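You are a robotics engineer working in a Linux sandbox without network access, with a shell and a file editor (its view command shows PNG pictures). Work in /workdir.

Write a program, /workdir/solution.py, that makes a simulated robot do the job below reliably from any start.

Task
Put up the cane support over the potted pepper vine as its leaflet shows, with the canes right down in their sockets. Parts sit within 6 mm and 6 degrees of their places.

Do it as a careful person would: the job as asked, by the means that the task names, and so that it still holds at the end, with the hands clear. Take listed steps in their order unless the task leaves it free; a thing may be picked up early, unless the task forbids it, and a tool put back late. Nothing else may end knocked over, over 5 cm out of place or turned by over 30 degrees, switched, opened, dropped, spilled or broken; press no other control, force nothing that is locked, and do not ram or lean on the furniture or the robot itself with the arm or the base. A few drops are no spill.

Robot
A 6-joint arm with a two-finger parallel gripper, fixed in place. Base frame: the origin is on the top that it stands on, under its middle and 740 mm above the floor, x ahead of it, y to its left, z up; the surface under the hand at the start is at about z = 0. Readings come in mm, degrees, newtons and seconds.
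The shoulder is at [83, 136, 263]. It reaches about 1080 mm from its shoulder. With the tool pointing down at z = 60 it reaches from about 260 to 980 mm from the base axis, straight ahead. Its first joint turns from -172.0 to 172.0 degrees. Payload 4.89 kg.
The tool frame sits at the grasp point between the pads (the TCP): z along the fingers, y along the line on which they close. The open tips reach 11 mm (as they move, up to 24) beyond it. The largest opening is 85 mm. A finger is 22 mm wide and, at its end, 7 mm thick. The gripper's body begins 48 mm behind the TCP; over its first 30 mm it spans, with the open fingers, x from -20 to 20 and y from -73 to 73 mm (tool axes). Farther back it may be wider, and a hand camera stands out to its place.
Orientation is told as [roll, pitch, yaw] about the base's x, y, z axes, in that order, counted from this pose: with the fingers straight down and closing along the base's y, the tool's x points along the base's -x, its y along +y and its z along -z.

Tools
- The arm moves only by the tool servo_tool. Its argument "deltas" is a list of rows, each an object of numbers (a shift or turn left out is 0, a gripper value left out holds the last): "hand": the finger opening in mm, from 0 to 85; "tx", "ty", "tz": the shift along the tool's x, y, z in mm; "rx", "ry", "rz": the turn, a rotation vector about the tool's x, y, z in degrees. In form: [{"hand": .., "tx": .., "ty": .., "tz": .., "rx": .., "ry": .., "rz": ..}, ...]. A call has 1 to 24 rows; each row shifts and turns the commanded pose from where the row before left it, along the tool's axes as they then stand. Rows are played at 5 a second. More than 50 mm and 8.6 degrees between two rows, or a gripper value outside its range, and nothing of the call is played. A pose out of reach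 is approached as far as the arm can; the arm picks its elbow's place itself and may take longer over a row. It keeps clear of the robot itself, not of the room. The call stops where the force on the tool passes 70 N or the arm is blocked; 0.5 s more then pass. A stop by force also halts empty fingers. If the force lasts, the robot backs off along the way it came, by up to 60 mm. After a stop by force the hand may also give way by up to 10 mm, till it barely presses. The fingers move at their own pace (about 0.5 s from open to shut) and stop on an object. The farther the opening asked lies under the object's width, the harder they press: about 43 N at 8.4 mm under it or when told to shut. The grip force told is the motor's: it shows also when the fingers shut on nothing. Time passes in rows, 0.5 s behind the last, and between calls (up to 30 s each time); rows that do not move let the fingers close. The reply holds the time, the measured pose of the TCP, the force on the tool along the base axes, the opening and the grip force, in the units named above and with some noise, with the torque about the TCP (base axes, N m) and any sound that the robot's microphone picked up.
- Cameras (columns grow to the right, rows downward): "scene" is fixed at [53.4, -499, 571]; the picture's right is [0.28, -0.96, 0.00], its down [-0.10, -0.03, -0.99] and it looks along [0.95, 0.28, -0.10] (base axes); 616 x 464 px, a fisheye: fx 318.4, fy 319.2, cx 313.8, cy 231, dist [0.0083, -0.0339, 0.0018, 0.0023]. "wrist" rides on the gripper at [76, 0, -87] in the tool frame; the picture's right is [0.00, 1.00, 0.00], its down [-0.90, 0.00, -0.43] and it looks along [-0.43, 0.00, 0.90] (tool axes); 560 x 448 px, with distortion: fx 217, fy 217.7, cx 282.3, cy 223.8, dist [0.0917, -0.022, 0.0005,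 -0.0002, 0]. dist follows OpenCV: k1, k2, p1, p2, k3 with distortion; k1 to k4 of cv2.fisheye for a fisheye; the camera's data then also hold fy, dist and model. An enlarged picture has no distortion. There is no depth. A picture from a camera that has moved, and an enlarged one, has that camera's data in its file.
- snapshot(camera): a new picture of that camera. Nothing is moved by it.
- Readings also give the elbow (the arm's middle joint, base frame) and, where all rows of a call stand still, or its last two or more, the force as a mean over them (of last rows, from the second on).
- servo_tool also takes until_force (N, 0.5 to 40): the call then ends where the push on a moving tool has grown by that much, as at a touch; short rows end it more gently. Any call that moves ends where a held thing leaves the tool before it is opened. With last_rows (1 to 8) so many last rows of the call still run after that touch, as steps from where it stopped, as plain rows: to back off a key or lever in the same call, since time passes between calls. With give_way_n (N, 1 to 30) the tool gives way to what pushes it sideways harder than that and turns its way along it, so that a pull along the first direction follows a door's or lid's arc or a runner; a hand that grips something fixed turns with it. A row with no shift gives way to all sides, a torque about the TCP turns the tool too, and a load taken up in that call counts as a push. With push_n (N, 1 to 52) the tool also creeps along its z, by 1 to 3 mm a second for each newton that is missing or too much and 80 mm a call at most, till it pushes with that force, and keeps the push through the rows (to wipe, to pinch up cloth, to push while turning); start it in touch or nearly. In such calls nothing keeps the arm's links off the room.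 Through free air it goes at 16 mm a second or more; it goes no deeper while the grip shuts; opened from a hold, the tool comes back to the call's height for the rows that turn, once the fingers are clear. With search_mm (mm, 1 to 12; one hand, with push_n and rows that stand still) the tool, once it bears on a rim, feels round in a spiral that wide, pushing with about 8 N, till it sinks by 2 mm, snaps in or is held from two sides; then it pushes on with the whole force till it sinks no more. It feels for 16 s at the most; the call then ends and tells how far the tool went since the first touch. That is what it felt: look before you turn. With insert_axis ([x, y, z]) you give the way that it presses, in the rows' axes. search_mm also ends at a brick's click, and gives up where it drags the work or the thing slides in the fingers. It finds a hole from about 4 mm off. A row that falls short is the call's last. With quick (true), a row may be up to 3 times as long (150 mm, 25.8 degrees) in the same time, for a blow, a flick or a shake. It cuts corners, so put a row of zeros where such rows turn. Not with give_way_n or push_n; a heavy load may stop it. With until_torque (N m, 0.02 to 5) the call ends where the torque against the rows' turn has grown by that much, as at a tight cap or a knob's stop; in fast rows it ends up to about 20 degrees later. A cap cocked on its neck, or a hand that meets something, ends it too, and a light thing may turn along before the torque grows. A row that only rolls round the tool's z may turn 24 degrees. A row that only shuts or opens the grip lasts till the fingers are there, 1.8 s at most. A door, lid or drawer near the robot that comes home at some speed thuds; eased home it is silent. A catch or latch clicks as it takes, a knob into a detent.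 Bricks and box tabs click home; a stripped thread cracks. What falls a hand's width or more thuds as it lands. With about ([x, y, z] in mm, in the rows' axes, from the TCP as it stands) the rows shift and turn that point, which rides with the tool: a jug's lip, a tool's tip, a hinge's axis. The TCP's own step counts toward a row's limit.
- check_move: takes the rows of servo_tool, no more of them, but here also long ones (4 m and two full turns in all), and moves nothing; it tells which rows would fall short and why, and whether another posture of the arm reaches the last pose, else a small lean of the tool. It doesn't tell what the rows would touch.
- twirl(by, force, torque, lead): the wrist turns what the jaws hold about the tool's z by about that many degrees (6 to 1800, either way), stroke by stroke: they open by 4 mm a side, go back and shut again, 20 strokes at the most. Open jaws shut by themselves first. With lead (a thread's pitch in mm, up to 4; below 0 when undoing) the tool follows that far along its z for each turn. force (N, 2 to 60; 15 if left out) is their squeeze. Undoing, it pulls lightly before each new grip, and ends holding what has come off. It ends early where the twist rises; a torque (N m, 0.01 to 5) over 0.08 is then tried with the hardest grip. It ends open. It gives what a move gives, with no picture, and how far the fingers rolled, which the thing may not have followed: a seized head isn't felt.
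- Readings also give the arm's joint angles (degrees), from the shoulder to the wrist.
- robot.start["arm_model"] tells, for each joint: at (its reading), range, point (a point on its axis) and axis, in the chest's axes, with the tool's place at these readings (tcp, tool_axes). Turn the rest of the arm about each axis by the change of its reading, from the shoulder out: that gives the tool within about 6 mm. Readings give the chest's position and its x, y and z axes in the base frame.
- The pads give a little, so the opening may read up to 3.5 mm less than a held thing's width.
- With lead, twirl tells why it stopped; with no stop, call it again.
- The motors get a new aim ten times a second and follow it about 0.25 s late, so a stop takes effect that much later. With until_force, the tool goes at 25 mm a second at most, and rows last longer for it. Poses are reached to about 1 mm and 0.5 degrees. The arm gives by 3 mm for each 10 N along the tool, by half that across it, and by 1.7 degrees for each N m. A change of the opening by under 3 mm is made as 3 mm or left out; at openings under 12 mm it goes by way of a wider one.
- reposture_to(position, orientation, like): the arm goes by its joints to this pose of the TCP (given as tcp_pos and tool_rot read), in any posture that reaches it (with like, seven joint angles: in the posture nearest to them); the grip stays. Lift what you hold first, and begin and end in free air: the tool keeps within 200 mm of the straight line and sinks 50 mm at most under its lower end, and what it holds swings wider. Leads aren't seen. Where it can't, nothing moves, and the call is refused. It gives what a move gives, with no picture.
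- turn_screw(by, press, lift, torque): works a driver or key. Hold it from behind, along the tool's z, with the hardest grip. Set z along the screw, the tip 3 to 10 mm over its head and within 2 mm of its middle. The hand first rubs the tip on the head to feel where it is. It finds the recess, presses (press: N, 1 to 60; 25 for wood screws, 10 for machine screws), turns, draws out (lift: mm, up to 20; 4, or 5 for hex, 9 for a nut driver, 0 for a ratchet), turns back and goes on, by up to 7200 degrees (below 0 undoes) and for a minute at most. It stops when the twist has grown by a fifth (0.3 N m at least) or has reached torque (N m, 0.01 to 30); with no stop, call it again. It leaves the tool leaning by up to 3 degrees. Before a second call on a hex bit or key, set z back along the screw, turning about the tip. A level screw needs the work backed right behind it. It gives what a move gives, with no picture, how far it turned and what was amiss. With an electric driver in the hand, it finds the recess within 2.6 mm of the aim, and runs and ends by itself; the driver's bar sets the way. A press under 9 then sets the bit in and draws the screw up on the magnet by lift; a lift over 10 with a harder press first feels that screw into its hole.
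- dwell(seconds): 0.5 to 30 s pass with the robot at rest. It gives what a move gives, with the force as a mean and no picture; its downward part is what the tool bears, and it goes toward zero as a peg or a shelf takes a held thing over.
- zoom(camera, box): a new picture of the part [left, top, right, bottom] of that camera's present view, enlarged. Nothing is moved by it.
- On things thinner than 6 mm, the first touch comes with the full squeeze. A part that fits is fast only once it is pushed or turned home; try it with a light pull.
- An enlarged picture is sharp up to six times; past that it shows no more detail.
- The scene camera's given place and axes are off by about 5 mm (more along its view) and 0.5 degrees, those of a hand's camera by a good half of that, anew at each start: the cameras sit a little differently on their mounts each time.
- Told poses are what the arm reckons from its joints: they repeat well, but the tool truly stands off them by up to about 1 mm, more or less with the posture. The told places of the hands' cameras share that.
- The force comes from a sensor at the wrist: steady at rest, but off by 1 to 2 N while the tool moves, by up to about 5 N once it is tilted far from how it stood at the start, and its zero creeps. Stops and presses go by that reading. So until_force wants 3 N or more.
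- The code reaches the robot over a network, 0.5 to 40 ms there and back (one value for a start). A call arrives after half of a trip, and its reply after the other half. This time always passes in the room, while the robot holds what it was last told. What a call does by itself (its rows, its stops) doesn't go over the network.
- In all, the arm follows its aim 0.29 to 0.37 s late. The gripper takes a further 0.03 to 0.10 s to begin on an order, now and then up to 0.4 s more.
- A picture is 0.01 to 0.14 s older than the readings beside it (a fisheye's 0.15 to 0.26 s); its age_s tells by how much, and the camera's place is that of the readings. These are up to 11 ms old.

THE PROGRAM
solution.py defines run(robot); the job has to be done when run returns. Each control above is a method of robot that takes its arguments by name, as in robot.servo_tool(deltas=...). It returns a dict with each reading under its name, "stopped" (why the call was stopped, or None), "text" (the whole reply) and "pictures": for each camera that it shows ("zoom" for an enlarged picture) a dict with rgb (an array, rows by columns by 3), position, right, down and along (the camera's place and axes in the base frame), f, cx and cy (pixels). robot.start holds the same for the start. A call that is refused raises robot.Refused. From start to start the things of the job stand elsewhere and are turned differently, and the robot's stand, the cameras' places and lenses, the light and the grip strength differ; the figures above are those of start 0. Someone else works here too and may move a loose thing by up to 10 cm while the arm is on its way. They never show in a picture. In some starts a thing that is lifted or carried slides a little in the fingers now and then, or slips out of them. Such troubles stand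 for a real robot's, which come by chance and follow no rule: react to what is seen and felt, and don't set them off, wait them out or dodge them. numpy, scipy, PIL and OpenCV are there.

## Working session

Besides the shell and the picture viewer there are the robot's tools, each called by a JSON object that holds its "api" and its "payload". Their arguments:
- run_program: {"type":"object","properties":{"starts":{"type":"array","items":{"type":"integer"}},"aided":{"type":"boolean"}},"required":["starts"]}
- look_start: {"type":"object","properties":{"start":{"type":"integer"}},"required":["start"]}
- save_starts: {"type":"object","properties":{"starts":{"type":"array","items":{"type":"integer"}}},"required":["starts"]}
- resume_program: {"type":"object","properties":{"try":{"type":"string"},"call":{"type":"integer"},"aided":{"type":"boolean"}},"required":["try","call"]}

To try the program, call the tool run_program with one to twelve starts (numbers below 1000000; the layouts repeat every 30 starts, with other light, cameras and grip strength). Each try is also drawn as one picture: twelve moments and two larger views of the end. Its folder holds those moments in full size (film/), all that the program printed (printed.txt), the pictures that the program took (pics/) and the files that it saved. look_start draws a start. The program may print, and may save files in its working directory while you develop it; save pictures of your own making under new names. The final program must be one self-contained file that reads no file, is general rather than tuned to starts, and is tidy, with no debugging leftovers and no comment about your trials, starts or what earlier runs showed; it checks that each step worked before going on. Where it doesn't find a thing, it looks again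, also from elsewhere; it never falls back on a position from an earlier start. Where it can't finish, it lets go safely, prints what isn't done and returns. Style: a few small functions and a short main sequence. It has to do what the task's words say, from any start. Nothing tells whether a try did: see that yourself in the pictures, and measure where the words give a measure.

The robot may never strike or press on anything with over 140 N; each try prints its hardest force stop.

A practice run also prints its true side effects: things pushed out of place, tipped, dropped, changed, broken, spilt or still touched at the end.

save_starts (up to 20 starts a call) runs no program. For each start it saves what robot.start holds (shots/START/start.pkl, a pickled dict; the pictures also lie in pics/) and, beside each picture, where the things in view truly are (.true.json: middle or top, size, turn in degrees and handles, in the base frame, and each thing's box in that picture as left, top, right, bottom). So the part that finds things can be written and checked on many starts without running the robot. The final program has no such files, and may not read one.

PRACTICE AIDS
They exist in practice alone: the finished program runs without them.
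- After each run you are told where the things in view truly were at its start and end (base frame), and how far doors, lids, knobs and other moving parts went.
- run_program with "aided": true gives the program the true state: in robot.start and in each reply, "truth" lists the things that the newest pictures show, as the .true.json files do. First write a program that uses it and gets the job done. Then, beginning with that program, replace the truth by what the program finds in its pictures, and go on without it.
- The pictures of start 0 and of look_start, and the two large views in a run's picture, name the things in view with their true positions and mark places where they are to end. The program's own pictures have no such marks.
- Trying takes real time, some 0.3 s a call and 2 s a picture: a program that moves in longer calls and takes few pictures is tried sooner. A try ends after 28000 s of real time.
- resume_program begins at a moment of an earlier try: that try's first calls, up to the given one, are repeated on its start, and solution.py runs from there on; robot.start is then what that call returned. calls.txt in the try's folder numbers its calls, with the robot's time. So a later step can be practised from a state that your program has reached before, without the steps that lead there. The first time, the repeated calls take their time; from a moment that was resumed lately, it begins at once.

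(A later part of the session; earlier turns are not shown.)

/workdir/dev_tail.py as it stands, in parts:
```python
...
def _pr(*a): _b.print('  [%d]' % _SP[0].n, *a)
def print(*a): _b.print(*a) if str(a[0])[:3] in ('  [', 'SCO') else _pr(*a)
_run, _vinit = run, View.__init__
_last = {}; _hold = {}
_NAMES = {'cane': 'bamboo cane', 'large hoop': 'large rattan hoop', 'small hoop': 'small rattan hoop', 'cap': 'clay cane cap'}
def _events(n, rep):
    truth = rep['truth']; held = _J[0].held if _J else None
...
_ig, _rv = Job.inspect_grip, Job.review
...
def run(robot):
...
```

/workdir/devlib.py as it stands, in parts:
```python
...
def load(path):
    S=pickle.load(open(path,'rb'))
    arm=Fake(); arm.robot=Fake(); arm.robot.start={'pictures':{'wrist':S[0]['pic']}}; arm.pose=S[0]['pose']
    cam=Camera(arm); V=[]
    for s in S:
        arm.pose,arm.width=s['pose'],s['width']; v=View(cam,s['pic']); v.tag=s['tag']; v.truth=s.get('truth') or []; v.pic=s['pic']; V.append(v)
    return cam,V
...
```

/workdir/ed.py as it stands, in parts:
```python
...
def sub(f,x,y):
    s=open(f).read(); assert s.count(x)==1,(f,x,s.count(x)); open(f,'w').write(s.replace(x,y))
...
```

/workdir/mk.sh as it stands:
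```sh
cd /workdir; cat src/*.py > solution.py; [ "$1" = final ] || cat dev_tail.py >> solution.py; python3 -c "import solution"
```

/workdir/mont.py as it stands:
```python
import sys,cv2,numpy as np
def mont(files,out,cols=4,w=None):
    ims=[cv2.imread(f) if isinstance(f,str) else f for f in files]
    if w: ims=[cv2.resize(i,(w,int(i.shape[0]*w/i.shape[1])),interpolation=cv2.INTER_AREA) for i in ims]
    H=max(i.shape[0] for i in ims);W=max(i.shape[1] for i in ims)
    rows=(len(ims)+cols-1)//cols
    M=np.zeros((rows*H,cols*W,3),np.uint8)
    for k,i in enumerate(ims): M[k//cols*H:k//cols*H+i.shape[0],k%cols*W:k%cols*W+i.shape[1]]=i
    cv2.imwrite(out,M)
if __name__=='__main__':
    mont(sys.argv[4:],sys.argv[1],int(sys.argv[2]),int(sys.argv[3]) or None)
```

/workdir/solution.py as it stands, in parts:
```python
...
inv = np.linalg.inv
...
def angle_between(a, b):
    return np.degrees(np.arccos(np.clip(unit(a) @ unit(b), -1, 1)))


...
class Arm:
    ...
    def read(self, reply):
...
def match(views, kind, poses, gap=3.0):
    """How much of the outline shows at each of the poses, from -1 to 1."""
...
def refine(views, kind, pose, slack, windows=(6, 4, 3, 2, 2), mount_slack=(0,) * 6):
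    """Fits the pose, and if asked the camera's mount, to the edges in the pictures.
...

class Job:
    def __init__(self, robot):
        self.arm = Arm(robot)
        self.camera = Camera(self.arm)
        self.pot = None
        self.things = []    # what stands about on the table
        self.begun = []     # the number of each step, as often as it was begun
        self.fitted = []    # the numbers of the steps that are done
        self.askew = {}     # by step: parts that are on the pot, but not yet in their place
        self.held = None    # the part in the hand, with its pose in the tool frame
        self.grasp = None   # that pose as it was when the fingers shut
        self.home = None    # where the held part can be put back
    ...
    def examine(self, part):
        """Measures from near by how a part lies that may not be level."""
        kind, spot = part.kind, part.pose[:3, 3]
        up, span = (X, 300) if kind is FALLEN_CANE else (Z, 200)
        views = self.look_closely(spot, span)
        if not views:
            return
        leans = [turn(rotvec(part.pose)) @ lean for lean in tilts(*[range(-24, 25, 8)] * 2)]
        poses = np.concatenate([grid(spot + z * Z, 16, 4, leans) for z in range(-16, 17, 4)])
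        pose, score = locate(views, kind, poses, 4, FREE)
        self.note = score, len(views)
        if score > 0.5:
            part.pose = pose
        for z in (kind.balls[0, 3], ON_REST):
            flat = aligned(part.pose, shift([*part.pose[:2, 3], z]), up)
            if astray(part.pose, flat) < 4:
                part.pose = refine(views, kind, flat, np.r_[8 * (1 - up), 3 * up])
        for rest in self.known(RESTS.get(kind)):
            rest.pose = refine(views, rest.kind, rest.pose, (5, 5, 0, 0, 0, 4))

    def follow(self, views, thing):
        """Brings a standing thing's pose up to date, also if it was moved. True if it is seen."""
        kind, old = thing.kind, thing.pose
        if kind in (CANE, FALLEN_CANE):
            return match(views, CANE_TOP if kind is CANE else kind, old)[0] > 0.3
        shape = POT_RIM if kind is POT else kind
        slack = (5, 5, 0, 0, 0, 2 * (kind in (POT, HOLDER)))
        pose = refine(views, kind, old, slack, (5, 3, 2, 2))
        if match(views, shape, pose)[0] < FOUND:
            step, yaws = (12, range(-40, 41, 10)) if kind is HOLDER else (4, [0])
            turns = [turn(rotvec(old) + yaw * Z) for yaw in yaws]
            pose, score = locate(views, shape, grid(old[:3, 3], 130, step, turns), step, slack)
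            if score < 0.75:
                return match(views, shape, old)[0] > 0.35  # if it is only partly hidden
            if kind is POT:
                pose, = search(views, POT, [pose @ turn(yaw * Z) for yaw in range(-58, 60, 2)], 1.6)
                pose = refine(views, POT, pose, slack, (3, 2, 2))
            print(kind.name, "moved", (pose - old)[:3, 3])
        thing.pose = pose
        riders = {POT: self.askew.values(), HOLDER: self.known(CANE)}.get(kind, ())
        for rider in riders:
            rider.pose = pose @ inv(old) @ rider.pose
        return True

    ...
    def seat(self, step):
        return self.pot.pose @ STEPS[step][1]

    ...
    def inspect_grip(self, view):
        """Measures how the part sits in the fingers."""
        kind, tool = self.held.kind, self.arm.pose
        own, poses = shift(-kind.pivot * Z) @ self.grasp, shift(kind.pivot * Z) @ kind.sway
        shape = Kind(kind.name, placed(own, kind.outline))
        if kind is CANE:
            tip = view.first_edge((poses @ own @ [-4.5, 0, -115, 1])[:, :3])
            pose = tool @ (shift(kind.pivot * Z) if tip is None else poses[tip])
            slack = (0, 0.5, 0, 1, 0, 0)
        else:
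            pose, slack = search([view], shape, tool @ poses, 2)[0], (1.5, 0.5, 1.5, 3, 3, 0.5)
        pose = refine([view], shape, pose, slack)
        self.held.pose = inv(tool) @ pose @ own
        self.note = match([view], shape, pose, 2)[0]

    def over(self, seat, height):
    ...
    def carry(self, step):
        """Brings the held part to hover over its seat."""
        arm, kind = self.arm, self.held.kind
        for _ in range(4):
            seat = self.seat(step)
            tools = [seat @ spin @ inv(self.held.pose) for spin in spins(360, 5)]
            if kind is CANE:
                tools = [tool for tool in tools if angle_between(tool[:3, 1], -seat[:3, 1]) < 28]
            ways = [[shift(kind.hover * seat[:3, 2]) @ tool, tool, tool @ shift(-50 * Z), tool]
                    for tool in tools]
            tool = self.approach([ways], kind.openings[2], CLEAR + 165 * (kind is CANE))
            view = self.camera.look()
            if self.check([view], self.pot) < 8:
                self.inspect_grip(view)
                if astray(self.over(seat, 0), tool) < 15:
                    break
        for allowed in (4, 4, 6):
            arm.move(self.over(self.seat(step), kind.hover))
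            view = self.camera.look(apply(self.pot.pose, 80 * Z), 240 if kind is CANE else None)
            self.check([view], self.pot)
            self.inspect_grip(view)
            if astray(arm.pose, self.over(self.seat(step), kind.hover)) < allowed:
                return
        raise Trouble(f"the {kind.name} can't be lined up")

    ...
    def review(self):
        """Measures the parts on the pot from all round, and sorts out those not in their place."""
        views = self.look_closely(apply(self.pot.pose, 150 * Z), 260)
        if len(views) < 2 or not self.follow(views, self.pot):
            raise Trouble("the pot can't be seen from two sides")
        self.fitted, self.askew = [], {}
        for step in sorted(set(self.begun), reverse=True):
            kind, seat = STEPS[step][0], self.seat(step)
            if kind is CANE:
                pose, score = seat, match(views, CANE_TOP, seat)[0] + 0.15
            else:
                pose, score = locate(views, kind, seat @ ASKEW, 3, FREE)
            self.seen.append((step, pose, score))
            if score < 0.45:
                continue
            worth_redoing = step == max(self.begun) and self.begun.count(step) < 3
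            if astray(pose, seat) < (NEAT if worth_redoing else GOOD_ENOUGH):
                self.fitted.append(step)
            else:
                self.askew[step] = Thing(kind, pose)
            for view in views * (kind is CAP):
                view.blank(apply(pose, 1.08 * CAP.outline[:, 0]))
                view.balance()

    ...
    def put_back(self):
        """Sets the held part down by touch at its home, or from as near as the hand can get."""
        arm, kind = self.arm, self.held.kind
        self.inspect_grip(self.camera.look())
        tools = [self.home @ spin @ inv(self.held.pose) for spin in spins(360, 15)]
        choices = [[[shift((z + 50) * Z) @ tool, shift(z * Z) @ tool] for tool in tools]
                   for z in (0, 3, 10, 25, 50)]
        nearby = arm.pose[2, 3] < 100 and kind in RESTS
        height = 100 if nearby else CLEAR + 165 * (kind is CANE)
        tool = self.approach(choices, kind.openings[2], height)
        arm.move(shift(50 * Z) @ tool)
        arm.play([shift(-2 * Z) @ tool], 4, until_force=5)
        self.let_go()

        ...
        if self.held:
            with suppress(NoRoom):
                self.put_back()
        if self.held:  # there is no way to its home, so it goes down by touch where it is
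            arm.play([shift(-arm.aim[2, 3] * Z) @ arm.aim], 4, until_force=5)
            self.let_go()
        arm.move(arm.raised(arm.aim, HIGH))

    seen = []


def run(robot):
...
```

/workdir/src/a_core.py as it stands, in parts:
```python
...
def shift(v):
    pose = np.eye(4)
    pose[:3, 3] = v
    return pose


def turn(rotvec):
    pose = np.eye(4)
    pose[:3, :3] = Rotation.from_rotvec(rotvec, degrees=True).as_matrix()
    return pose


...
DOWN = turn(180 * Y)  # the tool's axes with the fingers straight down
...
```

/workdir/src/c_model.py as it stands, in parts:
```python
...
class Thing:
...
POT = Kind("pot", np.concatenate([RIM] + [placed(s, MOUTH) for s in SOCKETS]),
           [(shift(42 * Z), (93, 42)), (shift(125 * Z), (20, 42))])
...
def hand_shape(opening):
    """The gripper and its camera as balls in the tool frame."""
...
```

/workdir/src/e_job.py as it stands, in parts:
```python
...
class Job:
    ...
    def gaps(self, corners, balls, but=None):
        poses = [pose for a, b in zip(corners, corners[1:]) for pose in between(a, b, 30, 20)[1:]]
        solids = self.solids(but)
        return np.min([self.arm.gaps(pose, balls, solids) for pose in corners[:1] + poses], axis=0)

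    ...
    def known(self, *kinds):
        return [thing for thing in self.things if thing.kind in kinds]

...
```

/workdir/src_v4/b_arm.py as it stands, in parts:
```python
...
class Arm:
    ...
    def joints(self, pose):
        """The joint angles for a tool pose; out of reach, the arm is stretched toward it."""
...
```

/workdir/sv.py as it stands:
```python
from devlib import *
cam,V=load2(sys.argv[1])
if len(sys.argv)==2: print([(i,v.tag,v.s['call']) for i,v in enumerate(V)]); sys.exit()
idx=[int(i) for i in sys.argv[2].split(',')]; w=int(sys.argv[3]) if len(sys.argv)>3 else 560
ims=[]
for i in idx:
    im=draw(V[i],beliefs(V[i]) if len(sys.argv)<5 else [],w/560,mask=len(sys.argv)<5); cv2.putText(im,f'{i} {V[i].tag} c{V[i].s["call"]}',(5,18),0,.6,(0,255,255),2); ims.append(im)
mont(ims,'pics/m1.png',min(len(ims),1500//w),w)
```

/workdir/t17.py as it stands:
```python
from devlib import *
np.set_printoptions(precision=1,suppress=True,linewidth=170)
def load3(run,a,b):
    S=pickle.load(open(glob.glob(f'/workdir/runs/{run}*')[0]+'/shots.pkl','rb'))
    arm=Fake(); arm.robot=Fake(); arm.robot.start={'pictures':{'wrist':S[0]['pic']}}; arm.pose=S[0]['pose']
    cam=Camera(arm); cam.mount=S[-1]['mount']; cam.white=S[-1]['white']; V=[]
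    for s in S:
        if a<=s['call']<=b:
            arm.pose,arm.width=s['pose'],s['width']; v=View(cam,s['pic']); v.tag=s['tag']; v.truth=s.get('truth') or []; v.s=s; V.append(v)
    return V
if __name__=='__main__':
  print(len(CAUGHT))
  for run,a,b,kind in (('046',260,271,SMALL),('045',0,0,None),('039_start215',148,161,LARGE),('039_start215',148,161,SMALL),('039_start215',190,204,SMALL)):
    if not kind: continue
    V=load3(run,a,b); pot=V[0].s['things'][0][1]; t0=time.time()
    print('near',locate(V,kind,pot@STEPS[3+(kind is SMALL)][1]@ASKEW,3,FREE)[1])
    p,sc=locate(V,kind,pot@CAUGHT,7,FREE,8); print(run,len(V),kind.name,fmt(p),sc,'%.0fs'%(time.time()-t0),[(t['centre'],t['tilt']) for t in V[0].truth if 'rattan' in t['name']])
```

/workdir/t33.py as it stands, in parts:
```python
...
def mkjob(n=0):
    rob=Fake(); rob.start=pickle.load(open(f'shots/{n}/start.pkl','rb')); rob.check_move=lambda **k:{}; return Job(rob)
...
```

```bash
cd /workdir && cat dev_tail.py; cat lg.py; cat sv2.py; ls runs | tail -5
```

```text
# ======================= development hooks
import pickle as _pk, traceback as _tb, sys as _sys
_S = []; _L = []; _C = []; _SP = []
import builtins as _b
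def _pr(*a): _b.print('  [%d]' % _SP[0].n, *a)
def print(*a): _b.print(*a) if str(a[0])[:3] in ('  [', 'SCO') else _pr(*a)
_run, _vinit = run, View.__init__
_last = {}; _hold = {}
_NAMES = {'cane': 'bamboo cane', 'large hoop': 'large rattan hoop', 'small hoop': 'small rattan hoop', 'cap': 'clay cane cap'}
def _events(n, rep):
    truth = rep['truth']; held = _J[0].held if _J else None
    _L.append((n, rep['t'], rep['tcp_pos'], rep['tool_rot'], rep['width'], rep['ft_force'], truth, held and held.kind.name))
    if held:
        tool = shift(rep['tcp_pos']) @ turn(Rotation.from_euler('xyz', rep['tool_rot'], degrees=True).as_rotvec(degrees=True)) @ DOWN
        c = [(apply(inv(tool), t['centre']), t) for t in truth if t['name'] == _NAMES[held.kind.name]]
        if c:
            p, t = min(c, key=lambda x: np.linalg.norm(x[0] - held.pose[:3, 3]))
            q = _hold.setdefault('p', p if np.linalg.norm(p - held.pose[:3, 3]) < 9 and 'hoop' in held.kind.name else held.pose[:3, 3])
            if np.linalg.norm(p - q) > 4.5 and rep['width'] < held.kind.openings[1] + 4: print('  [%d] INHAND' % n, held.kind.name, q.round(0), '->', p.round(0), 'z', t['centre'][2], 'tilt', t['tilt'], 'w', rep['width']); _hold['p'] = p
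    else: _hold.clear()
    for t in truth:
        if 'bamboo' in t['name']: continue
        c = np.array(t['centre']); o = _last.get(t['name'])
        h = held and _NAMES[held.kind.name] == t['name']
        if o is not None and np.linalg.norm(c - o[0]) > 5 and not h and not o[2]: print('  [%d] EVENT' % n, t['name'], o[0], '->', c, 'yaw', o[1], t['yaw'], 'tilt', t['tilt'])
        _last[t['name']] = (c, t['yaw'], bool(h))
def _score(truth):
    pot = [t for t in truth if t['name'] == 'pepper vine pot']
    if not pot: return print('SCORE no pot')
    c = np.array(pot[0]['centre']); out = []; ok = 0
    for t in truth:
        d = np.array(t['centre']) - c; r = np.hypot(*d[:2]); z = t['centre'][2]
        want = {'bamboo cane': (37.5, 142, 12), 'large rattan hoop': (0, 131, 0), 'small rattan hoop': (0, 190, 0), 'clay cane cap': (0, 244, 0)}.get(t['name'])
        if want:
            good = np.hypot(r - want[0], z - want[1]) < 5 and abs(t['tilt'] - want[2]) <= 5; ok += good
            if not good or 'hoop' in t['name']: out.append('%s r%.0f z%.0f t%.0f' % (t['name'][:6], r, z, t['tilt']))
    print('SCORE', ok, out)
class _Spy:
    def __init__(s, r): s._r = r; s.start = r.start; s.Refused = r.Refused; s.truth = None; s.n = 0
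    def __getattr__(s, k):
        f = getattr(s._r, k)
        def g(**kw):
            rep = f(**kw); s.n += 1
            if 'truth' in rep:
                s.truth = rep['truth']
                for t in s.truth:
                    if 'cap' not in t['name'] and t['tilt'] > 90: t['tilt'] = 180 - t['tilt']
            if 'truth' in rep and 't' in rep: _events(s.n, rep)
            st = rep.get('stopped') or rep.get('out of reach, approached as far as the arm can')
            if st and not ('until_force' in kw and 'as much as was asked' in str(st)): _pr('STOP', str(st)[:70], rep['tcp_pos'], rep['width'])
            if k == 'check_move' and 'would fall short' in rep: _pr('CHECK', str(rep['would fall short'])[-130:]) if len(_C) < 2 else 0; _C.append(1)
            return rep
        return g
def _init(self, camera, picture):
    _vinit(self, camera, picture)
    fr = _sys._getframe(2); tag = fr.f_code.co_name
    if tag.startswith('<'): tag = fr.f_back.f_code.co_name
    j = _J[0]
    _S.append(dict(tag=tag, pic=picture, pose=camera.arm.pose.copy(), width=camera.arm.width, truth=camera.arm.robot.truth, call=camera.arm.robot.n,
                   mount=camera.mount.copy(), white=camera.white, held=None if not j.held else (j.held.kind.name, j.held.pose.copy()),
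                   things=[(t.kind.name, t.pose.copy()) for t in j.things], fitted=[(STEPS[k][0].name, STEPS[k][1]) for k in j.fitted], grasp=j.grasp))
View.__init__ = _init
_J = []; _jinit = Job.__init__
def _ji(self, robot): _J.append(self); _jinit(self, robot)
Job.__init__ = _ji
_ig, _rv = Job.inspect_grip, Job.review
def _tr(name, near):
    c = [t for t in _SP[0].truth or [] if t['name'] == _NAMES[name]]
    return min(c, key=lambda t: np.linalg.norm(t['centre'] - near)) if c else None
def _ig2(self, views):
    _ig(self, views); p = self.arm.pose @ self.held.pose; t = _tr(self.held.kind.name, p[:3, 3])
    if t:
        e = (p[:3, 3] - t['centre']) @ self.arm.pose[:3, :3]; dt = angle_between(p[:3, 2], Z) - t['tilt']
        if np.linalg.norm(e) > 4.5 or abs(dt) > 3 or self.note < .4: _pr('GRIPFIT', self.held.kind.name, 'err', e.round(0), 'tilt err %.0f' % dt, 'match %.2f' % self.note)
def _rv2(self):
    del self.seen[:]; _rv(self)
    for step, p, score in self.seen:
        t = _tr(STEPS[step][0].name, p[:3, 3])
        if t:
            e = p[:3, 3] - t['centre']; tilt = angle_between(p[:3, 2], Z); _R.append((step, e, tilt, t['tilt'], score, t['centre'][2]))
            if step not in self.fitted and score > .3 or .3 < score < .55 or score > .3 and step > 2 and (np.linalg.norm(e) > 2.5 or abs(tilt - t['tilt']) > 2): _pr('REVIEW', step, 'err', e.round(0), 'tilt %.1f true %d' % (tilt, t['tilt']), 'z', t['centre'][2], 'match %.2f' % score)
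_R = []; Job.inspect_grip, Job.review = _ig2, _rv2
def run(robot):
    np.set_printoptions(precision=1, suppress=True)
    spy = _Spy(robot); _SP.append(spy)
    try: _run(spy)
    except Trouble as e: print('  [%d] TROUBLE' % spy.n, e)
    except Exception: print(_tb.format_exc()[-600:])
    if spy.truth: _score(spy.truth)
    _S.insert(0, dict(tag='start', pic=robot.start['pictures']['wrist'], pose=Arm(robot).pose, width=85, truth=robot.start.get('truth'), call=0))
    _pk.dump(_S, open('shots.pkl', 'wb')); _pk.dump(_L, open('log.pkl', 'wb')); _pk.dump(_R, open('rev.pkl', 'wb'))
_ex = Job.examine
def _ex2(self, hoop):
    old = hoop.pose
    try: _ex(self, hoop)
    finally:
        p = hoop.pose; t = _tr(hoop.kind.name, p[:3, 3])
        if t:
            e = p[:3, 3] - t['centre']; dt = angle_between(p[:3, 2], Z) - t['tilt']
            if np.linalg.norm(e) > 1.8 or abs(dt) > 2 or t['tilt'] > 1 or abs(t['centre'][2] - 16) > 1 or self.note[0] < .7 or self.note[1] < 2: _pr('EXAM', 'z', t['centre'][2], 'tilt', t['tilt'], 'rough', (old[:3, 3] - t['centre']).round(0), 'err', e.round(1), '%.1f' % dt, 'match %.2f views %d' % self.note)
Job.examine = _ex2
import pickle,glob,sys,numpy as np
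from scipy.spatial.transform import Rotation as R
L=pickle.load(open(glob.glob(f'runs/{sys.argv[1]}*')[0]+'/log.pkl','rb'))
name=sys.argv[2]; a,b=int(sys.argv[3]),int(sys.argv[4])
D=np.diag([-1,1,-1])
for n,t,p,r,w,f,tr,h in L:
    if a<=n<=b:
        M=R.from_euler('xyz',r,degrees=True).as_matrix()@D
        c=[x for x in tr if name in x['name'] and 'rest' not in x['name'] and 'holder' not in x['name']]
        c=sorted(c,key=lambda x:np.linalg.norm(np.array(x['centre'])-p))[:1]
        print(n,t,np.round(p).astype(int),'lean %.0f'%np.degrees(np.arccos(-M[2,2])),'w',w,'F',np.round(f,1),[(np.round((np.array(x['centre'])-p)@M,1).tolist(),x['centre'][2],x['tilt']) for x in c])
# like sv.py, but loads only the asked pictures (by call number range)
from devlib import *
S=pickle.load(open(glob.glob(f'/workdir/runs/{sys.argv[1]}*')[0]+'/shots.pkl','rb'))
a,b=int(sys.argv[2]),int(sys.argv[3]); w=int(sys.argv[4]) if len(sys.argv)>4 else 500
ims=[]
for i,s in enumerate(S):
    if a<=s['call']<=b:
        im=s['pic']['rgb'][...,::-1].copy(); im=cv2.resize(im,(560,448)); cv2.putText(im,f'{i} {s["tag"]} c{s["call"]}',(5,18),0,.6,(0,255,255),2); ims.append(im)
mont(ims,'pics/m1.png',min(len(ims),1500//w),w)
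060_start276
060_start277
060_start278
060_start279
060_start280
```

{"api": "run_program", "payload": {"starts": [276,277,281,282,291], "aided": true}}

```text
start 276: the program ran to its end; ended at 548 s after 318 calls; force stops 0; side effects: none; picture: runs/061_start276/film.png
truly, at the start (base frame, mm): pepper vine pot middle [507.0, -165.0, 84.0], turned -49.0 degrees; bamboo cane middle [246.0, 21.0, 120.0], turned -63.0 degrees; bamboo cane middle [304.0, 50.0, 120.0], turned -63.0 degrees; bamboo cane middle [362.0, 79.0, 120.0], turned -63.0 degrees; large rattan hoop middle [628.0, -357.0, 16.0], turned -77.0 degrees; small rattan hoop middle [598.0, 20.0, 16.0], turned -76.0 degrees; clay cane cap middle [300.0, -241.0, 17.0], turned 162.0 degrees; small hoop rest middle [598.0, 20.0, 6.0], turned -76.0 degrees; large hoop rest middle [628.0, -357.0, 6.0], turned -77.0 degrees
truly, at the end (base frame, mm): pepper vine pot middle [507.0, -165.0, 84.0], turned -49.0 degrees; bamboo cane middle [472.0, -153.0, 142.0], turned -174.0 degrees; bamboo cane middle [535.0, -141.0, 142.0], turned 126.0 degrees; bamboo cane middle [514.0, -202.0, 142.0], turned 42.0 degrees; large rattan hoop middle [628.0, -357.0, 16.0], turned -77.0 degrees; small rattan hoop middle [598.0, 20.0, 16.0], turned -76.0 degrees; clay cane cap middle [300.0, -241.0, 17.0], turned 162.0 degrees
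  [47] INHAND cane [  0.  -0. 105.] -> [116.  22. 387.] z 120.0 tilt 0 w 0.0
  [47] Trouble: dropped at [392.  51. 507.].
  [199] EXAM z 5.0 tilt 90 rough [-1.  0. -5.] err [-0.1  0.4 -0.5] 0.0 match 0.86 views 2
  [258] CHECK  no clear posture reaches the last pose from here; it does with the tool turned by [-10.0, 11.0, 4.0] degrees about the base axes)
  [259] CHECK  no clear posture reaches the last pose from here; it does with the tool turned by [-10.0, 11.0, 4.0] degrees about the base axes)
  [271] EXAM z 49.0 tilt 90 rough [-0.  4.  1.] err [-0.4  1.1  1.1] 0.3 match 0.91 views 2
  [318] The cane support is up.
SCORE [(142.0, 13), (142.0, 12), (142.0, 13)]

start 277: the program ran to its end; ended at 645 s after 352 calls; force stops 0; side effects: none; picture: runs/061_start277/film.png
truly, at the start (base frame, mm): pepper vine pot middle [591.0, -101.0, 84.0], turned -49.0 degrees; bamboo cane middle [322.0, -35.0, 120.0], turned -30.0 degrees; bamboo cane middle [354.0, 21.0, 120.0], turned -30.0 degrees; bamboo cane middle [387.0, 77.0, 120.0], turned -30.0 degrees; large rattan hoop middle [688.0, -298.0, 16.0], turned -43.0 degrees; small rattan hoop middle [544.0, 80.0, 16.0], turned -63.0 degrees; clay cane cap middle [432.0, -185.0, 17.0], turned -55.0 degrees; cane holder middle [354.0, 21.0, 23.0], turned -30.0 degrees; small hoop rest middle [544.0, 80.0, 6.0], turned -63.0 degrees
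truly, at the end (base frame, mm): pepper vine pot middle [591.0, -101.0, 84.0], turned -49.0 degrees; bamboo cane middle [556.0, -89.0, 142.0], turned -129.0 degrees; bamboo cane middle [619.0, -76.0, 142.0], turned 143.0 degrees; bamboo cane middle [599.0, -137.0, 142.0], turned -94.0 degrees; large rattan hoop middle [688.0, -298.0, 16.0], turned -43.0 degrees; small rattan hoop middle [545.0, 77.0, 16.0], turned -65.0 degrees; clay cane cap middle [432.0, -185.0, 17.0], turned -55.0 degrees
  [88] EVENT small rattan hoop [544.  80.  16.] -> [546.  76.  19.] yaw -63.0 -65.0 tilt 9
  [90] INHAND cane [ -0.   0. 105.] -> [ -28. -143.  369.] z 142.0 tilt 13 w 0.0
  [90] Trouble: dropped at [499.   4. 529.].
  [197] EXAM z 4.0 tilt 90 rough [ 0.  1. -1.] err [-0.1 -0.4  0.5] -0.0 match 0.55 views 3
  [214] GRIPFIT cane err [-1. -0.  0.] tilt err -0 match 0.21
  [255] CHECK  no clear posture reaches the last pose from here; it does with the tool turned by [-11.0, 9.0, -6.0] degrees about the base axes)
  [256] CHECK  no clear posture reaches the last pose from here; it does with the tool turned by [-11.0, 9.0, -6.0] degrees about the base axes)
  [263] EXAM z 49.0 tilt 90 rough [ 22. -26.  45.] err [ 30.9 -29.9  54.9] -29.5 match 0.53 views 2
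  [269] Trouble: the cane isn't where it was.
  [306] EXAM z 49.0 tilt 90 rough [18. -8. 33.] err [1.2 0.2 3.2] -1.7 match 0.94 views 2
  [352] The cane support is up.
SCORE [(142.0, 12), (142.0, 12), (142.0, 12)]

start 281: the program ran to its end; ended at 514 s after 321 calls; force stops 0; side effects: none; picture: runs/061_start281/film.png
truly, at the start (base frame, mm): pepper vine pot middle [360.0, -474.0, 84.0], turned -89.0 degrees; bamboo cane middle [159.0, -263.0, 120.0], turned -99.0 degrees; bamboo cane middle [223.0, -274.0, 120.0], turned -99.0 degrees; bamboo cane middle [287.0, -284.0, 120.0], turned -99.0 degrees; large rattan hoop middle [268.0, -698.0, 16.0], turned -123.0 degrees; small rattan hoop middle [425.0, -326.0, 16.0], turned -92.0 degrees; clay cane cap middle [190.0, -567.0, 17.0], turned -84.0 degrees; cane holder middle [223.0, -273.0, 23.0], turned -99.0 degrees; small hoop rest middle [425.0, -326.0, 6.0], turned -92.0 degrees
truly, at the end (base frame, mm): pepper vine pot middle [333.0, -561.0, 84.0], turned -87.0 degrees; bamboo cane middle [313.0, -529.0, 142.0], turned -168.0 degrees; bamboo cane middle [370.0, -559.0, 142.0], turned 86.0 degrees; bamboo cane middle [316.0, -594.0, 142.0], turned -154.0 degrees; large rattan hoop middle [268.0, -698.0, 16.0], turned -123.0 degrees; small rattan hoop middle [425.0, -326.0, 16.0], turned -92.0 degrees; clay cane cap middle [190.0, -567.0, 17.0], turned -84.0 degrees; pepper vine support leaflet middle [573.0, -768.0, 133.0], turned -89.0 degrees
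  [19] EVENT pepper vine pot [ 360. -474.   84.] -> [ 338. -544.   84.] yaw -89.0 -87.0 tilt 0
  [20] EVENT pepper vine pot [ 338. -544.   84.] -> [ 333. -561.   84.] yaw -87.0 -87.0 tilt 0
  [29] Trouble: the pictures of the pot don't agree.
  [76] INHAND cane [ -0.  -0. 105.] -> [114.  32. 392.] z 120.0 tilt 0 w 0.0
  [76] Trouble: dropped at [ 294. -315.  512.].
  [125] cap moved [-16.8  -5.6   0. ]
  [209] EXAM z 5.0 tilt 90 rough [41. -8.  0.] err [13.3 -3.5 -0.5] 0.0 match 0.71 views 2
  [223] INHAND cane [-11.   0.  20.] -> [-24.  -0.  21.] z 64.0 tilt 90 w 8.7
  [225] GRIPFIT cane err [13.  0. -1.] tilt err -2 match 0.78
  [276] EXAM z 49.0 tilt 90 rough [ 1.  2. -1.] err [-0.4 -0.   0.6] -0.2 match 1.00 views 4
  [321] The cane support is up.
SCORE [(142.0, 12), (142.0, 13), (142.0, 12)]

start 282: the program ran to its end; ended at 455 s after 275 calls; force stops 0; side effects: none; picture: runs/061_start282/film.png
truly, at the start (base frame, mm): pepper vine pot middle [475.0, -335.0, 84.0], turned 176.0 degrees; bamboo cane middle [749.0, -316.0, 120.0], turned -159.0 degrees; bamboo cane middle [772.0, -376.0, 120.0], turned -159.0 degrees; bamboo cane middle [795.0, -437.0, 120.0], turned -159.0 degrees; large rattan hoop middle [265.0, -282.0, 16.0], turned -172.0 degrees; small rattan hoop middle [622.0, -513.0, 16.0], turned -174.0 degrees; clay cane cap middle [559.0, -127.0, 17.0], turned -97.0 degrees; large hoop rest middle [265.0, -282.0, 6.0], turned -172.0 degrees; pepper vine support leaflet middle [189.0, -577.0, 133.0], turned 178.0 degrees
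truly, at the end (base frame, mm): pepper vine pot middle [475.0, -335.0, 84.0], turned 176.0 degrees; bamboo cane middle [509.0, -319.0, 142.0], turned -25.0 degrees; bamboo cane middle [444.0, -315.0, 142.0], turned 96.0 degrees; bamboo cane middle [473.0, -373.0, 142.0], turned -108.0 degrees; large rattan hoop middle [265.0, -282.0, 16.0], turned -172.0 degrees; small rattan hoop middle [622.0, -513.0, 16.0], turned -174.0 degrees; clay cane cap middle [559.0, -127.0, 17.0], turned -97.0 degrees
  [132] INHAND cane [  0.   0. 105.] -> [  43. -250.  246.] z 142.0 tilt 12 w 0.0
  [132] Trouble: dropped at [ 750. -435.  374.].
  [171] EXAM z 5.0 tilt 90 rough [-0. -4.  3.] err [ 0.4 -1.  -0.5] 0.0 match 0.84 views 3
  [185] INHAND cane [77. -0. 81.] -> [68.  9. 90.] z 51.0 tilt 83 w 9.5
  [187] GRIPFIT cane err [ 9.  1. -8.] tilt err 6 match 0.90
  [189] INHAND cane [68.  9. 90.] -> [ 54.   4. 105.] z 100.0 tilt 31 w 8.8
  [192] INHAND cane [ 54.   4. 105.] -> [73.  7. 88.] z 51.0 tilt 87 w 9.2
  [194] STOP stopped in row 4: the arm was blocked (forearm on something outside);  [770.2, -438.5, 91.0] 16.8
  [194] Trouble: a move fell short (stopped in row 4: the arm was blocked (forearm on something outside)).
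  [230] EXAM z 49.0 tilt 90 rough [ 4. -5. -1.] err [0.6 0.1 0.5] -0.8 match 1.00 views 2
  [275] The cane support is up.
SCORE [(142.0, 12), (142.0, 12), (142.0, 12)]

start 291: the program ran to its end; ended at 557 s after 347 calls; force stops 0; side effects: none; picture: runs/061_start291/film.png
truly, at the start (base frame, mm): pepper vine pot middle [324.0, -482.0, 84.0], turned -93.0 degrees; bamboo cane middle [322.0, -162.0, 120.0], turned -91.0 degrees; bamboo cane middle [387.0, -163.0, 120.0], turned -91.0 degrees; bamboo cane middle [452.0, -165.0, 120.0], turned -91.0 degrees; large rattan hoop middle [306.0, -667.0, 16.0], turned -93.0 degrees; small rattan hoop middle [543.0, -443.0, 16.0], turned -113.0 degrees; clay cane cap middle [156.0, -362.0, 17.0], turned 162.0 degrees; cane holder middle [387.0, -163.0, 23.0], turned -91.0 degrees
truly, at the end (base frame, mm): pepper vine pot middle [303.0, -431.0, 84.0], turned -93.0 degrees; bamboo cane middle [340.0, -433.0, 142.0], turned -147.0 degrees; bamboo cane middle [286.0, -398.0, 142.0], turned 12.0 degrees; bamboo cane middle [282.0, -463.0, 142.0], turned -113.0 degrees; large rattan hoop middle [306.0, -667.0, 16.0], turned -93.0 degrees; small rattan hoop middle [543.0, -443.0, 16.0], turned -113.0 degrees; clay cane cap middle [156.0, -362.0, 17.0], turned 162.0 degrees
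  [40] EVENT pepper vine pot [ 324. -482.   84.] -> [ 303. -431.   84.] yaw -93.0 -93.0 tilt 0
  [50] Trouble: the pictures of the pot don't agree.
  [97] INHAND cane [ -0.   0. 105.] -> [ 78. -17. 398.] z 120.0 tilt 0 w 0.0
  [97] Trouble: dropped at [ 324. -176.  509.].
  [233] EXAM z 5.0 tilt 90 rough [-4. 13. 11.] err [-0.1 -0.9 -0.5] 0.0 match 1.00 views 2
  [301] EXAM z 49.0 tilt 90 rough [ 0.  0. -1.] err [-0.4  0.2  0.8] 0.0 match 1.00 views 3
  [347] The cane support is up.
SCORE [(142.0, 12), (142.0, 13), (142.0, 12)]
```

```bash
cd /workdir && python3 lg.py 061_start282 bamboo 180 197; grep -n -E '^(19[0-6])' runs/061_start282/calls.txt | cut -c1-400; python3 sv2.py 061_start282 176 200 480
```

```text
180 287.2 [ 618 -196   59] lean 35 w 24.5 F [-1.2  1.2  1.4] [([76.9, 0.1, 119.5], 5.0, 90)]
181 289.8 [ 629 -216   27] lean 35 w 24.5 F [-1.8  1.5  3. ] [([76.9, 0.7, 80.0], 5.0, 90)]
182 290.9 [ 629 -216   27] lean 35 w 8.8 F [-1.5  1.   2.5] [([76.1, -0.1, 79.8], 5.0, 90)]
183 291.9 [ 629 -216   27] lean 35 w 8.8 F [-1.6  0.7  2.4] [([76.1, -0.1, 79.8], 5.0, 90)]
184 292.7 [ 629 -216   27] lean 35 w 8.8 F [-1.9  0.7  2.4] [([76.1, -0.1, 79.8], 5.0, 90)]
185 294.5 [ 665 -212   86] lean 35 w 9.5 F [-2.   0.4  1.1] [([67.6, 8.7, 90.3], 51.0, 83)]
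186 296.1 [ 665 -212   86] lean 35 w 9.5 F [-1.8  0.3  1. ] [([67.5, 8.6, 90.2], 51.0, 83)]
189 301.9 [ 778 -350  208] lean 20 w 8.8 F [ 1.4 -1.4  0.8] [([54.3, 3.8, 105.2], 100.0, 31)]
190 306.3 [ 777 -431  166] lean 49 w 8.8 F [ 2.1 -1.2 -1.3] [([54.9, 2.0, 105.3], 121.0, 75)]
191 307.1 [ 777 -431  125] lean 49 w 8.8 F [ 2.1 -1.3 -1.5] [([55.0, 2.5, 105.6], 81.0, 75)]
192 310.6 [ 776 -431   74] lean 49 w 9.2 F [ 2.4 -0.9  0. ] [([72.8, 7.1, 87.6], 51.0, 87)]
193 311.6 [ 777 -431   75] lean 49 w 16.8 F [ 1.2 -0.9  1.7] [([72.4, 4.5, 89.6], 49.0, 90)]
194 313.7 [ 770 -438   91] lean 49 w 16.8 F [ 1.8 -1.7 -1.2] [([65.9, 1.3, 107.3], 49.0, 90)]
195 314.8 [ 770 -438   91] lean 49 w 16.8 F [ 2.1 -1.3 -0.9] [([66.0, 1.1, 107.2], 49.0, 90)]
196 315.8 [ 770 -438  152] lean 49 w 16.8 F [ 1.7 -1.2 -1.2] [([41.3, -37.5, 146.6], 49.0, 90)]
197 317.0 [ 770 -438  151] lean 49 w 85.2 F [ 1.9 -1.3 -1.5] [([41.0, -37.3, 146.4], 49.0, 90)]
190:190 306.3 s servo_tool
191:191 307.1 s servo_tool
192:192 310.6 s servo_tool
193:193 311.6 s servo_tool
194:194 313.7 s servo_tool
195:195 314.8 s dwell
196:196 315.8 s servo_tool
```

View /workdir/runs/061_start282/film.png

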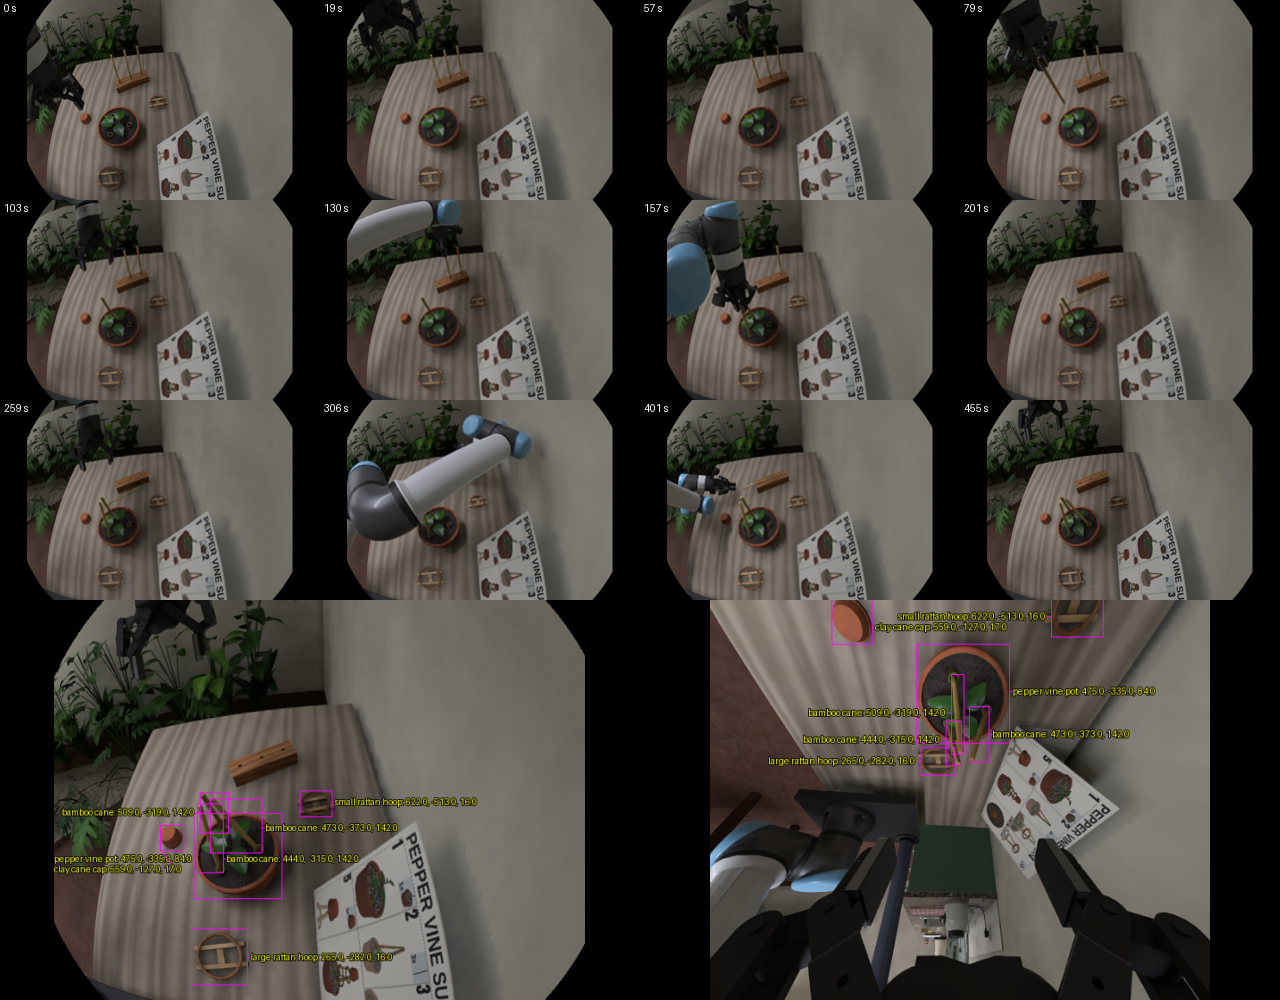

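```bash
cd /workdir && sh mk.sh && cat devlib.py | head -40; sed -n 1,30p t34.py
```

```text
import pickle,glob,time,importlib,sys
exec(''.join(open(f).read() for f in sorted(glob.glob('/workdir/src/*.py'))))
from mont import mont
class Fake: pass
def load(path):
    S=pickle.load(open(path,'rb'))
    arm=Fake(); arm.robot=Fake(); arm.robot.start={'pictures':{'wrist':S[0]['pic']}}; arm.pose=S[0]['pose']
    cam=Camera(arm); V=[]
    for s in S:
        arm.pose,arm.width=s['pose'],s['width']; v=View(cam,s['pic']); v.tag=s['tag']; v.truth=s.get('truth') or []; v.pic=s['pic']; V.append(v)
    return cam,V
def tru(V,name):
    out={}
    for v in V:
        for t in v.truth:
            if name in t['name']: out[tuple(np.round(np.array(t['centre'])/8))]=t
    return list(out.values())
def draw(v,items,k=1,mask=True):
    im=np.nan_to_num(v.rgb)[...,::-1].copy()
    if mask: im[v.hidden>0]=im[v.hidden>0]*.7+[50,0,0]
    im=cv2.resize(np.clip(im,0,255).astype(np.uint8),None,fx=k,fy=k,interpolation=cv2.INTER_CUBIC)
    for kind,pose in items:
        if kind.outline is None: continue
        p,o,sh=v.silhouette(kind.outline,pose[None])
        for u,w in (v.pixels(p[0][sh[0]])+.5)*k-.5:
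            if abs(u)+abs(w)<5000: cv2.circle(im,(int(round(u)),int(round(w))),1,(255,255,0),-1)
    return im
def fmt(P): return str(np.round(P[:3,3],1).tolist())+' yaw %.1f tilt %.1f'%(bearing(P[:3,0]),angle_between(P[:3,2],Z))
KINDS={k.name:k for k in (POT,CANE,LARGE,SMALL,CAP,HOLDER,LEAFLET,*RESTS.values())}
def load2(run):
    """views with the mounts and white that the program ended with"""
    path=glob.glob(f'/workdir/runs/{run}*')[0]+'/shots.pkl'
    S=pickle.load(open(path,'rb'))
    arm=Fake(); arm.robot=Fake(); arm.robot.start={'pictures':{'wrist':S[0]['pic']}}; arm.pose=S[0]['pose']
    cam=Camera(arm); cam.mount0=cam.mount; cam.mount=S[-1]['mount']; cam.white=S[-1]['white']; V=[]
    for s in S:
        arm.pose,arm.width=s['pose'],s['width']; v=View(cam,s['pic']); v.tag=s['tag']; v.truth=s.get('truth') or []; v.s=s; V.append(v)
    return cam,V
def beliefs(v):
    s=v.s; it=[(KINDS[n],p) for n,p in s.get('things',[]) if n in KINDS]
from t33 import *
from multiprocessing import Pool
LAY=pickle.load(open('layouts.pkl','rb'))
def one(n):
    job=mkjob(n); arm=job.arm; job.things=[Thing(KINDS[k],p) for k,p in LAY[n] if k!='cane']; job.pot=job.known(POT)[0]; job.fitted=[0,1]
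    def mvv(*c,**k): arm.aim=arm.pose=c[-1]
    arm.move=mvv; arm.width=9
    job.put_back=job.get_bearings=lambda:None
    job.lay_across_holder(); out=[n,job.home[:3,3]]
    try:
        grip=inv(job.home)@job.approach([[[job.home@g@shift(-70*Z),job.home@g] for g in FALLEN_CANE.grips[0]]],24,CLEAR)
        out+=['lean %.0f'%np.degrees(np.arccos(abs(grip[2,2]))),'gap %.0f'%job.gaps([job.home@grip],hand_shape(24)).min()]
        arm.aim=arm.pose=aligned(job.home@grip,upright([*(job.home@grip)[:2,3],CLEAR],0)); out+=["up %.0f"%job.gaps([shift(60*Z)@job.home@grip,arm.aim],hand_shape(9)).min(), all(map(arm.reaches,between(shift(60*Z)@job.home@grip,arm.aim,30,10)))]
        end = DOWN if grip[2, 2] > 0 else np.eye(4)
        job.held=Thing(CANE,aligned(DOWN, inv(grip) @ end)); seat=job.seat(2)
        tools = [seat @ spin @ inv(job.held.pose) for spin in spins(360, 5)]
        tools = [tool for tool in tools if angle_between(tool[:3, 1], -seat[:3, 1]) < 28]
        ways = [[shift(CANE.hover * seat[:3, 2]) @ tool, tool, tool @ shift(-50 * Z), tool] for tool in tools]
        t=job.approach([ways],17,CLEAR+165); out+=['seat gap %.0f'%job.gaps([t],hand_shape(17)).min()]
    except NoRoom: out.append('NOROOM')
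    return out
with Pool(2) as P:
    for o in P.map(one,sorted(LAY)): print(*o)
```

```bash
cd /workdir && cat t33.py | head -30; cat > t39.py <<'E'
from t33 import *
S=pickle.load(open('runs/061_start282/shots.pkl','rb')); L=pickle.load(open('runs/061_start282/log.pkl','rb'))
s=[s for s in S if s['call']<=190][-1]
job=mkjob(282%30); job.things=[Thing(KINDS[k],p) for k,p in s['things'] if k in KINDS and k!='cane']; job.pot=job.known(POT)[0]; job.fitted=[0,1]
print([t.kind.name for t in job.things])
for n,t,p,r,w,f,tr,h in L:
    if 189<=n<=197:
        tool=shift(p)@turn(Rotation.from_euler('xyz',r,degrees=True).as_rotvec(degrees=True))@DOWN
        print(n,np.round(job.gaps([tool],hand_shape(17))), np.round(job.arm.joints(tool)))
        if n==193: print('retreat',np.round(job.gaps([tool@shift(-50*Z)],hand_shape(17))))
E
python3 t39.py
```

```text
from t17 import *
np.set_printoptions(precision=0,suppress=True,linewidth=200)
def mkjob(n=0):
    rob=Fake(); rob.start=pickle.load(open(f'shots/{n}/start.pkl','rb')); rob.check_move=lambda **k:{}; return Job(rob)
if __name__=='__main__':
  for run in ('059_start275','059_start276','059_start277','059_start278'):
    S=pickle.load(open(f'runs/{run}/shots.pkl','rb'))
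    s=[s for s in S[1:] if any(k=='cane' and p[2,3]<50 for k,p in s['things'])][-1]
    job=mkjob(); arm=job.arm; job.things=[Thing(FALLEN_CANE if k=='cane' else KINDS[k],p) for k,p in s['things']]; job.pot=job.things[0]
    job.fitted=list(range(len(s['fitted'])))
    part=job.known(FALLEN_CANE)[0]; balls=hand_shape(24)
    names=['table','plinth','mast']+[t.kind.name for t in job.things if t is not part for _ in t.kind.solids]+['fit']*len(job.fitted)+['self']
    print(run,part.pose[:3,3],part.pose[:3,2]*100,part.pose[:3,0]*100)
    for g in FALLEN_CANE.grips[1]:
        P=part.pose@g; gp=job.gaps([P],balls,part); way=[P@shift(-70*Z),P]; top=arm.raised(way[0],CLEAR); g2=job.gaps([top,*way],balls,part)
        print('  ',arm.reaches(P),arm.reaches(way[0]),arm.joints(P),[(names[k],round(gp[k],1)) for k in np.flatnonzero(gp<3)],'|',[(names[k],round(g2[k],1)) for k in np.flatnonzero(g2<0)])
['pot', 'leaflet', 'large rest', 'small rest', 'holder', 'large hoop', 'small hoop', 'cap']
189 [113.  11. 128. 222. 218. 241. 166. 267. 288. 264. 244. 134. 276. 242. 304. 169. 174.  74.] [-41.  50.  52.  93.  73. -62.]
190 [113.  11. 128. 209. 176.  97.   6. 267. 288. 185. 169.  91. 276. 156. 309. 117. 105.  85.] [-51.  73.  19.  60.  50. -11.]
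191 [ 98.  11. 128. 189. 159.  80.   6. 267. 283. 153. 134.  51. 276. 119. 302. 104.  91.  85.] [-51.  74.  23.  65.  50. -12.]
192 [ 46.  11. 128. 157. 133.  64.   7. 267. 275. 119.  93.  -1. 273.  76. 292.  88.  74.  85.] [-51.  76.  26.  70.  50. -11.]
193 [ 47.  11. 128. 158. 133.  64.   7. 267. 274. 120.  95.   1. 272.  77. 291.  87.  73.  85.] [-51.  76.  25.  70.  50. -11.]
retreat [ 80.  11. 128. 168. 103.  43. -25. 246. 239. 129. 110.  33. 234.  97. 257.  49.  35.  84.]
194 [ 63.  11. 128. 165. 144.  62.  -0. 267. 276. 124. 102.  17. 274.  86. 295.  96.  82.  84.] [-52.  76.  24.  67.  50. -12.]
195 [ 63.  11. 128. 165. 144.  62.   0. 267. 276. 124. 102.  17. 274.  86. 296.  97.  83.  84.] [-52.  76.  24.  68.  50. -12.]
196 [113.  11. 128. 202. 175.  85.   1. 267. 286. 170. 154.  78. 276. 140. 310. 115. 105.  84.] [-52.  73.  21.  62.  50. -12.]
197 [113.  11. 128. 202. 173.  85.   0. 267. 286. 169. 153.  77. 276. 140. 308. 114. 104.  84.] [-52.  73.  21.  62.  50. -12.]
```

```bash
cd /workdir && cp -r src src_v5 && cp dev_tail.py dev_tail_v5.py && cat ed.py && cat > e19.py <<'E'
from ed import *
sub(j,'''

class Job:
''','''

def way_down(tool, above):
    """The tool's way when it brings a part down from above, and then draws back."""
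    return [shift(above) @ tool, tool, tool @ shift(-50 * Z), tool]


class Job:
''')
sub(j,'''            ways = [[shift(kind.hover * seat[:3, 2]) @ tool, tool, tool @ shift(-50 * Z), tool]
                    for tool in tools]
''','''            ways = [way_down(tool, kind.hover * seat[:3, 2]) for tool in tools]
''')
sub(j,'''        choices = [[[shift((z + 50) * Z) @ tool, shift(z * Z) @ tool] for tool in tools]
                   for z in (0, 3, 10, 25, 50)]
''','''        choices = [[way_down(shift(z * Z) @ tool, 50 * Z) for tool in tools]
                   for z in (0, 3, 10, 25, 50)]
''')
sub(j,'''        self.note = score, len(views)
''','')
sub(j,'''        self.note = match([view], shape, pose, 2)[0]
''','')
sub(j,'''        pose = refine([view], shape, pose, slack)
        self.held.pose = inv(tool) @ pose @ own
''','''        self.held.pose = inv(tool) @ refine([view], shape, pose, slack) @ own
''')
sub(j,'''            print(kind.name, "moved", (pose - old)[:3, 3])
''','')
sub(j,'''            self.seen.append((step, pose, score))
''','')
sub(j,'''
    seen = []
''','')
E
python3 e19.py
python3 - <<'E'
s=open('/workdir/dev_tail.py').read()
a=s.index('_ig, _rv = Job.inspect_grip'); b=s.index('def run(robot):'); c=s.index('_ex = Job.examine')
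s=s[:a]+'''_ig = Job.inspect_grip
def _tr(name, near):
    c = [t for t in _SP[0].truth or [] if t['name'] == _NAMES[name]]
    return min(c, key=lambda t: np.linalg.norm(t['centre'] - near)) if c else None
def _ig2(self, views):
    _ig(self, views); p = self.arm.pose @ self.held.pose; t = _tr(self.held.kind.name, p[:3, 3])
    if t:
        e = (p[:3, 3] - t['centre']) @ self.arm.pose[:3, :3]; dt = angle_between(p[:3, 2], Z) - t['tilt']
        if np.linalg.norm(e) > 4.5 or abs(dt) > 3: _pr('GRIPFIT', self.held.kind.name, 'err', e.round(0), 'tilt err %.0f' % dt)
_R = []; Job.inspect_grip = _ig2
'''+s[b:c]
open('/workdir/dev_tail.py','w').write(s)
E
sh mk.sh final; awk 'length>100{print FILENAME": "FNR": "length}' src/*.py; python3 -m pyflakes solution.py 2>&1 | head; wc -l solution.py; sh mk.sh
```

```text
m,d,j,b,a='src/c_model.py','src/d_see.py','src/e_job.py','src/b_arm.py','src/a_core.py'
def sub(f,x,y):
    s=open(f).read(); assert s.count(x)==1,(f,x,s.count(x)); open(f,'w').write(s.replace(x,y))
def span(f,x,y,new):
    """replace from the start of x up to (not including) y"""
    s=open(f).read(); assert s.count(x)==1,(f,x,s.count(x)); i=s.index(x); k=s.index(y,i+len(x)) if y else len(s); open(f,'w').write(s[:i]+new+s[k:])
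src/c_model.py: 72: 102
src/c_model.py: 74: 102
src/c_model.py: 93: 104
src/d_see.py: 83: 103
src/e_job.py: 172: 101
src/e_job.py: 178: 110
src/e_job.py: 181: 101
src/e_job.py: 247: 101
src/e_job.py: 333: 101
src/e_job.py: 448: 107
python3.13: No module named pyflakes
1086 solution.py
```

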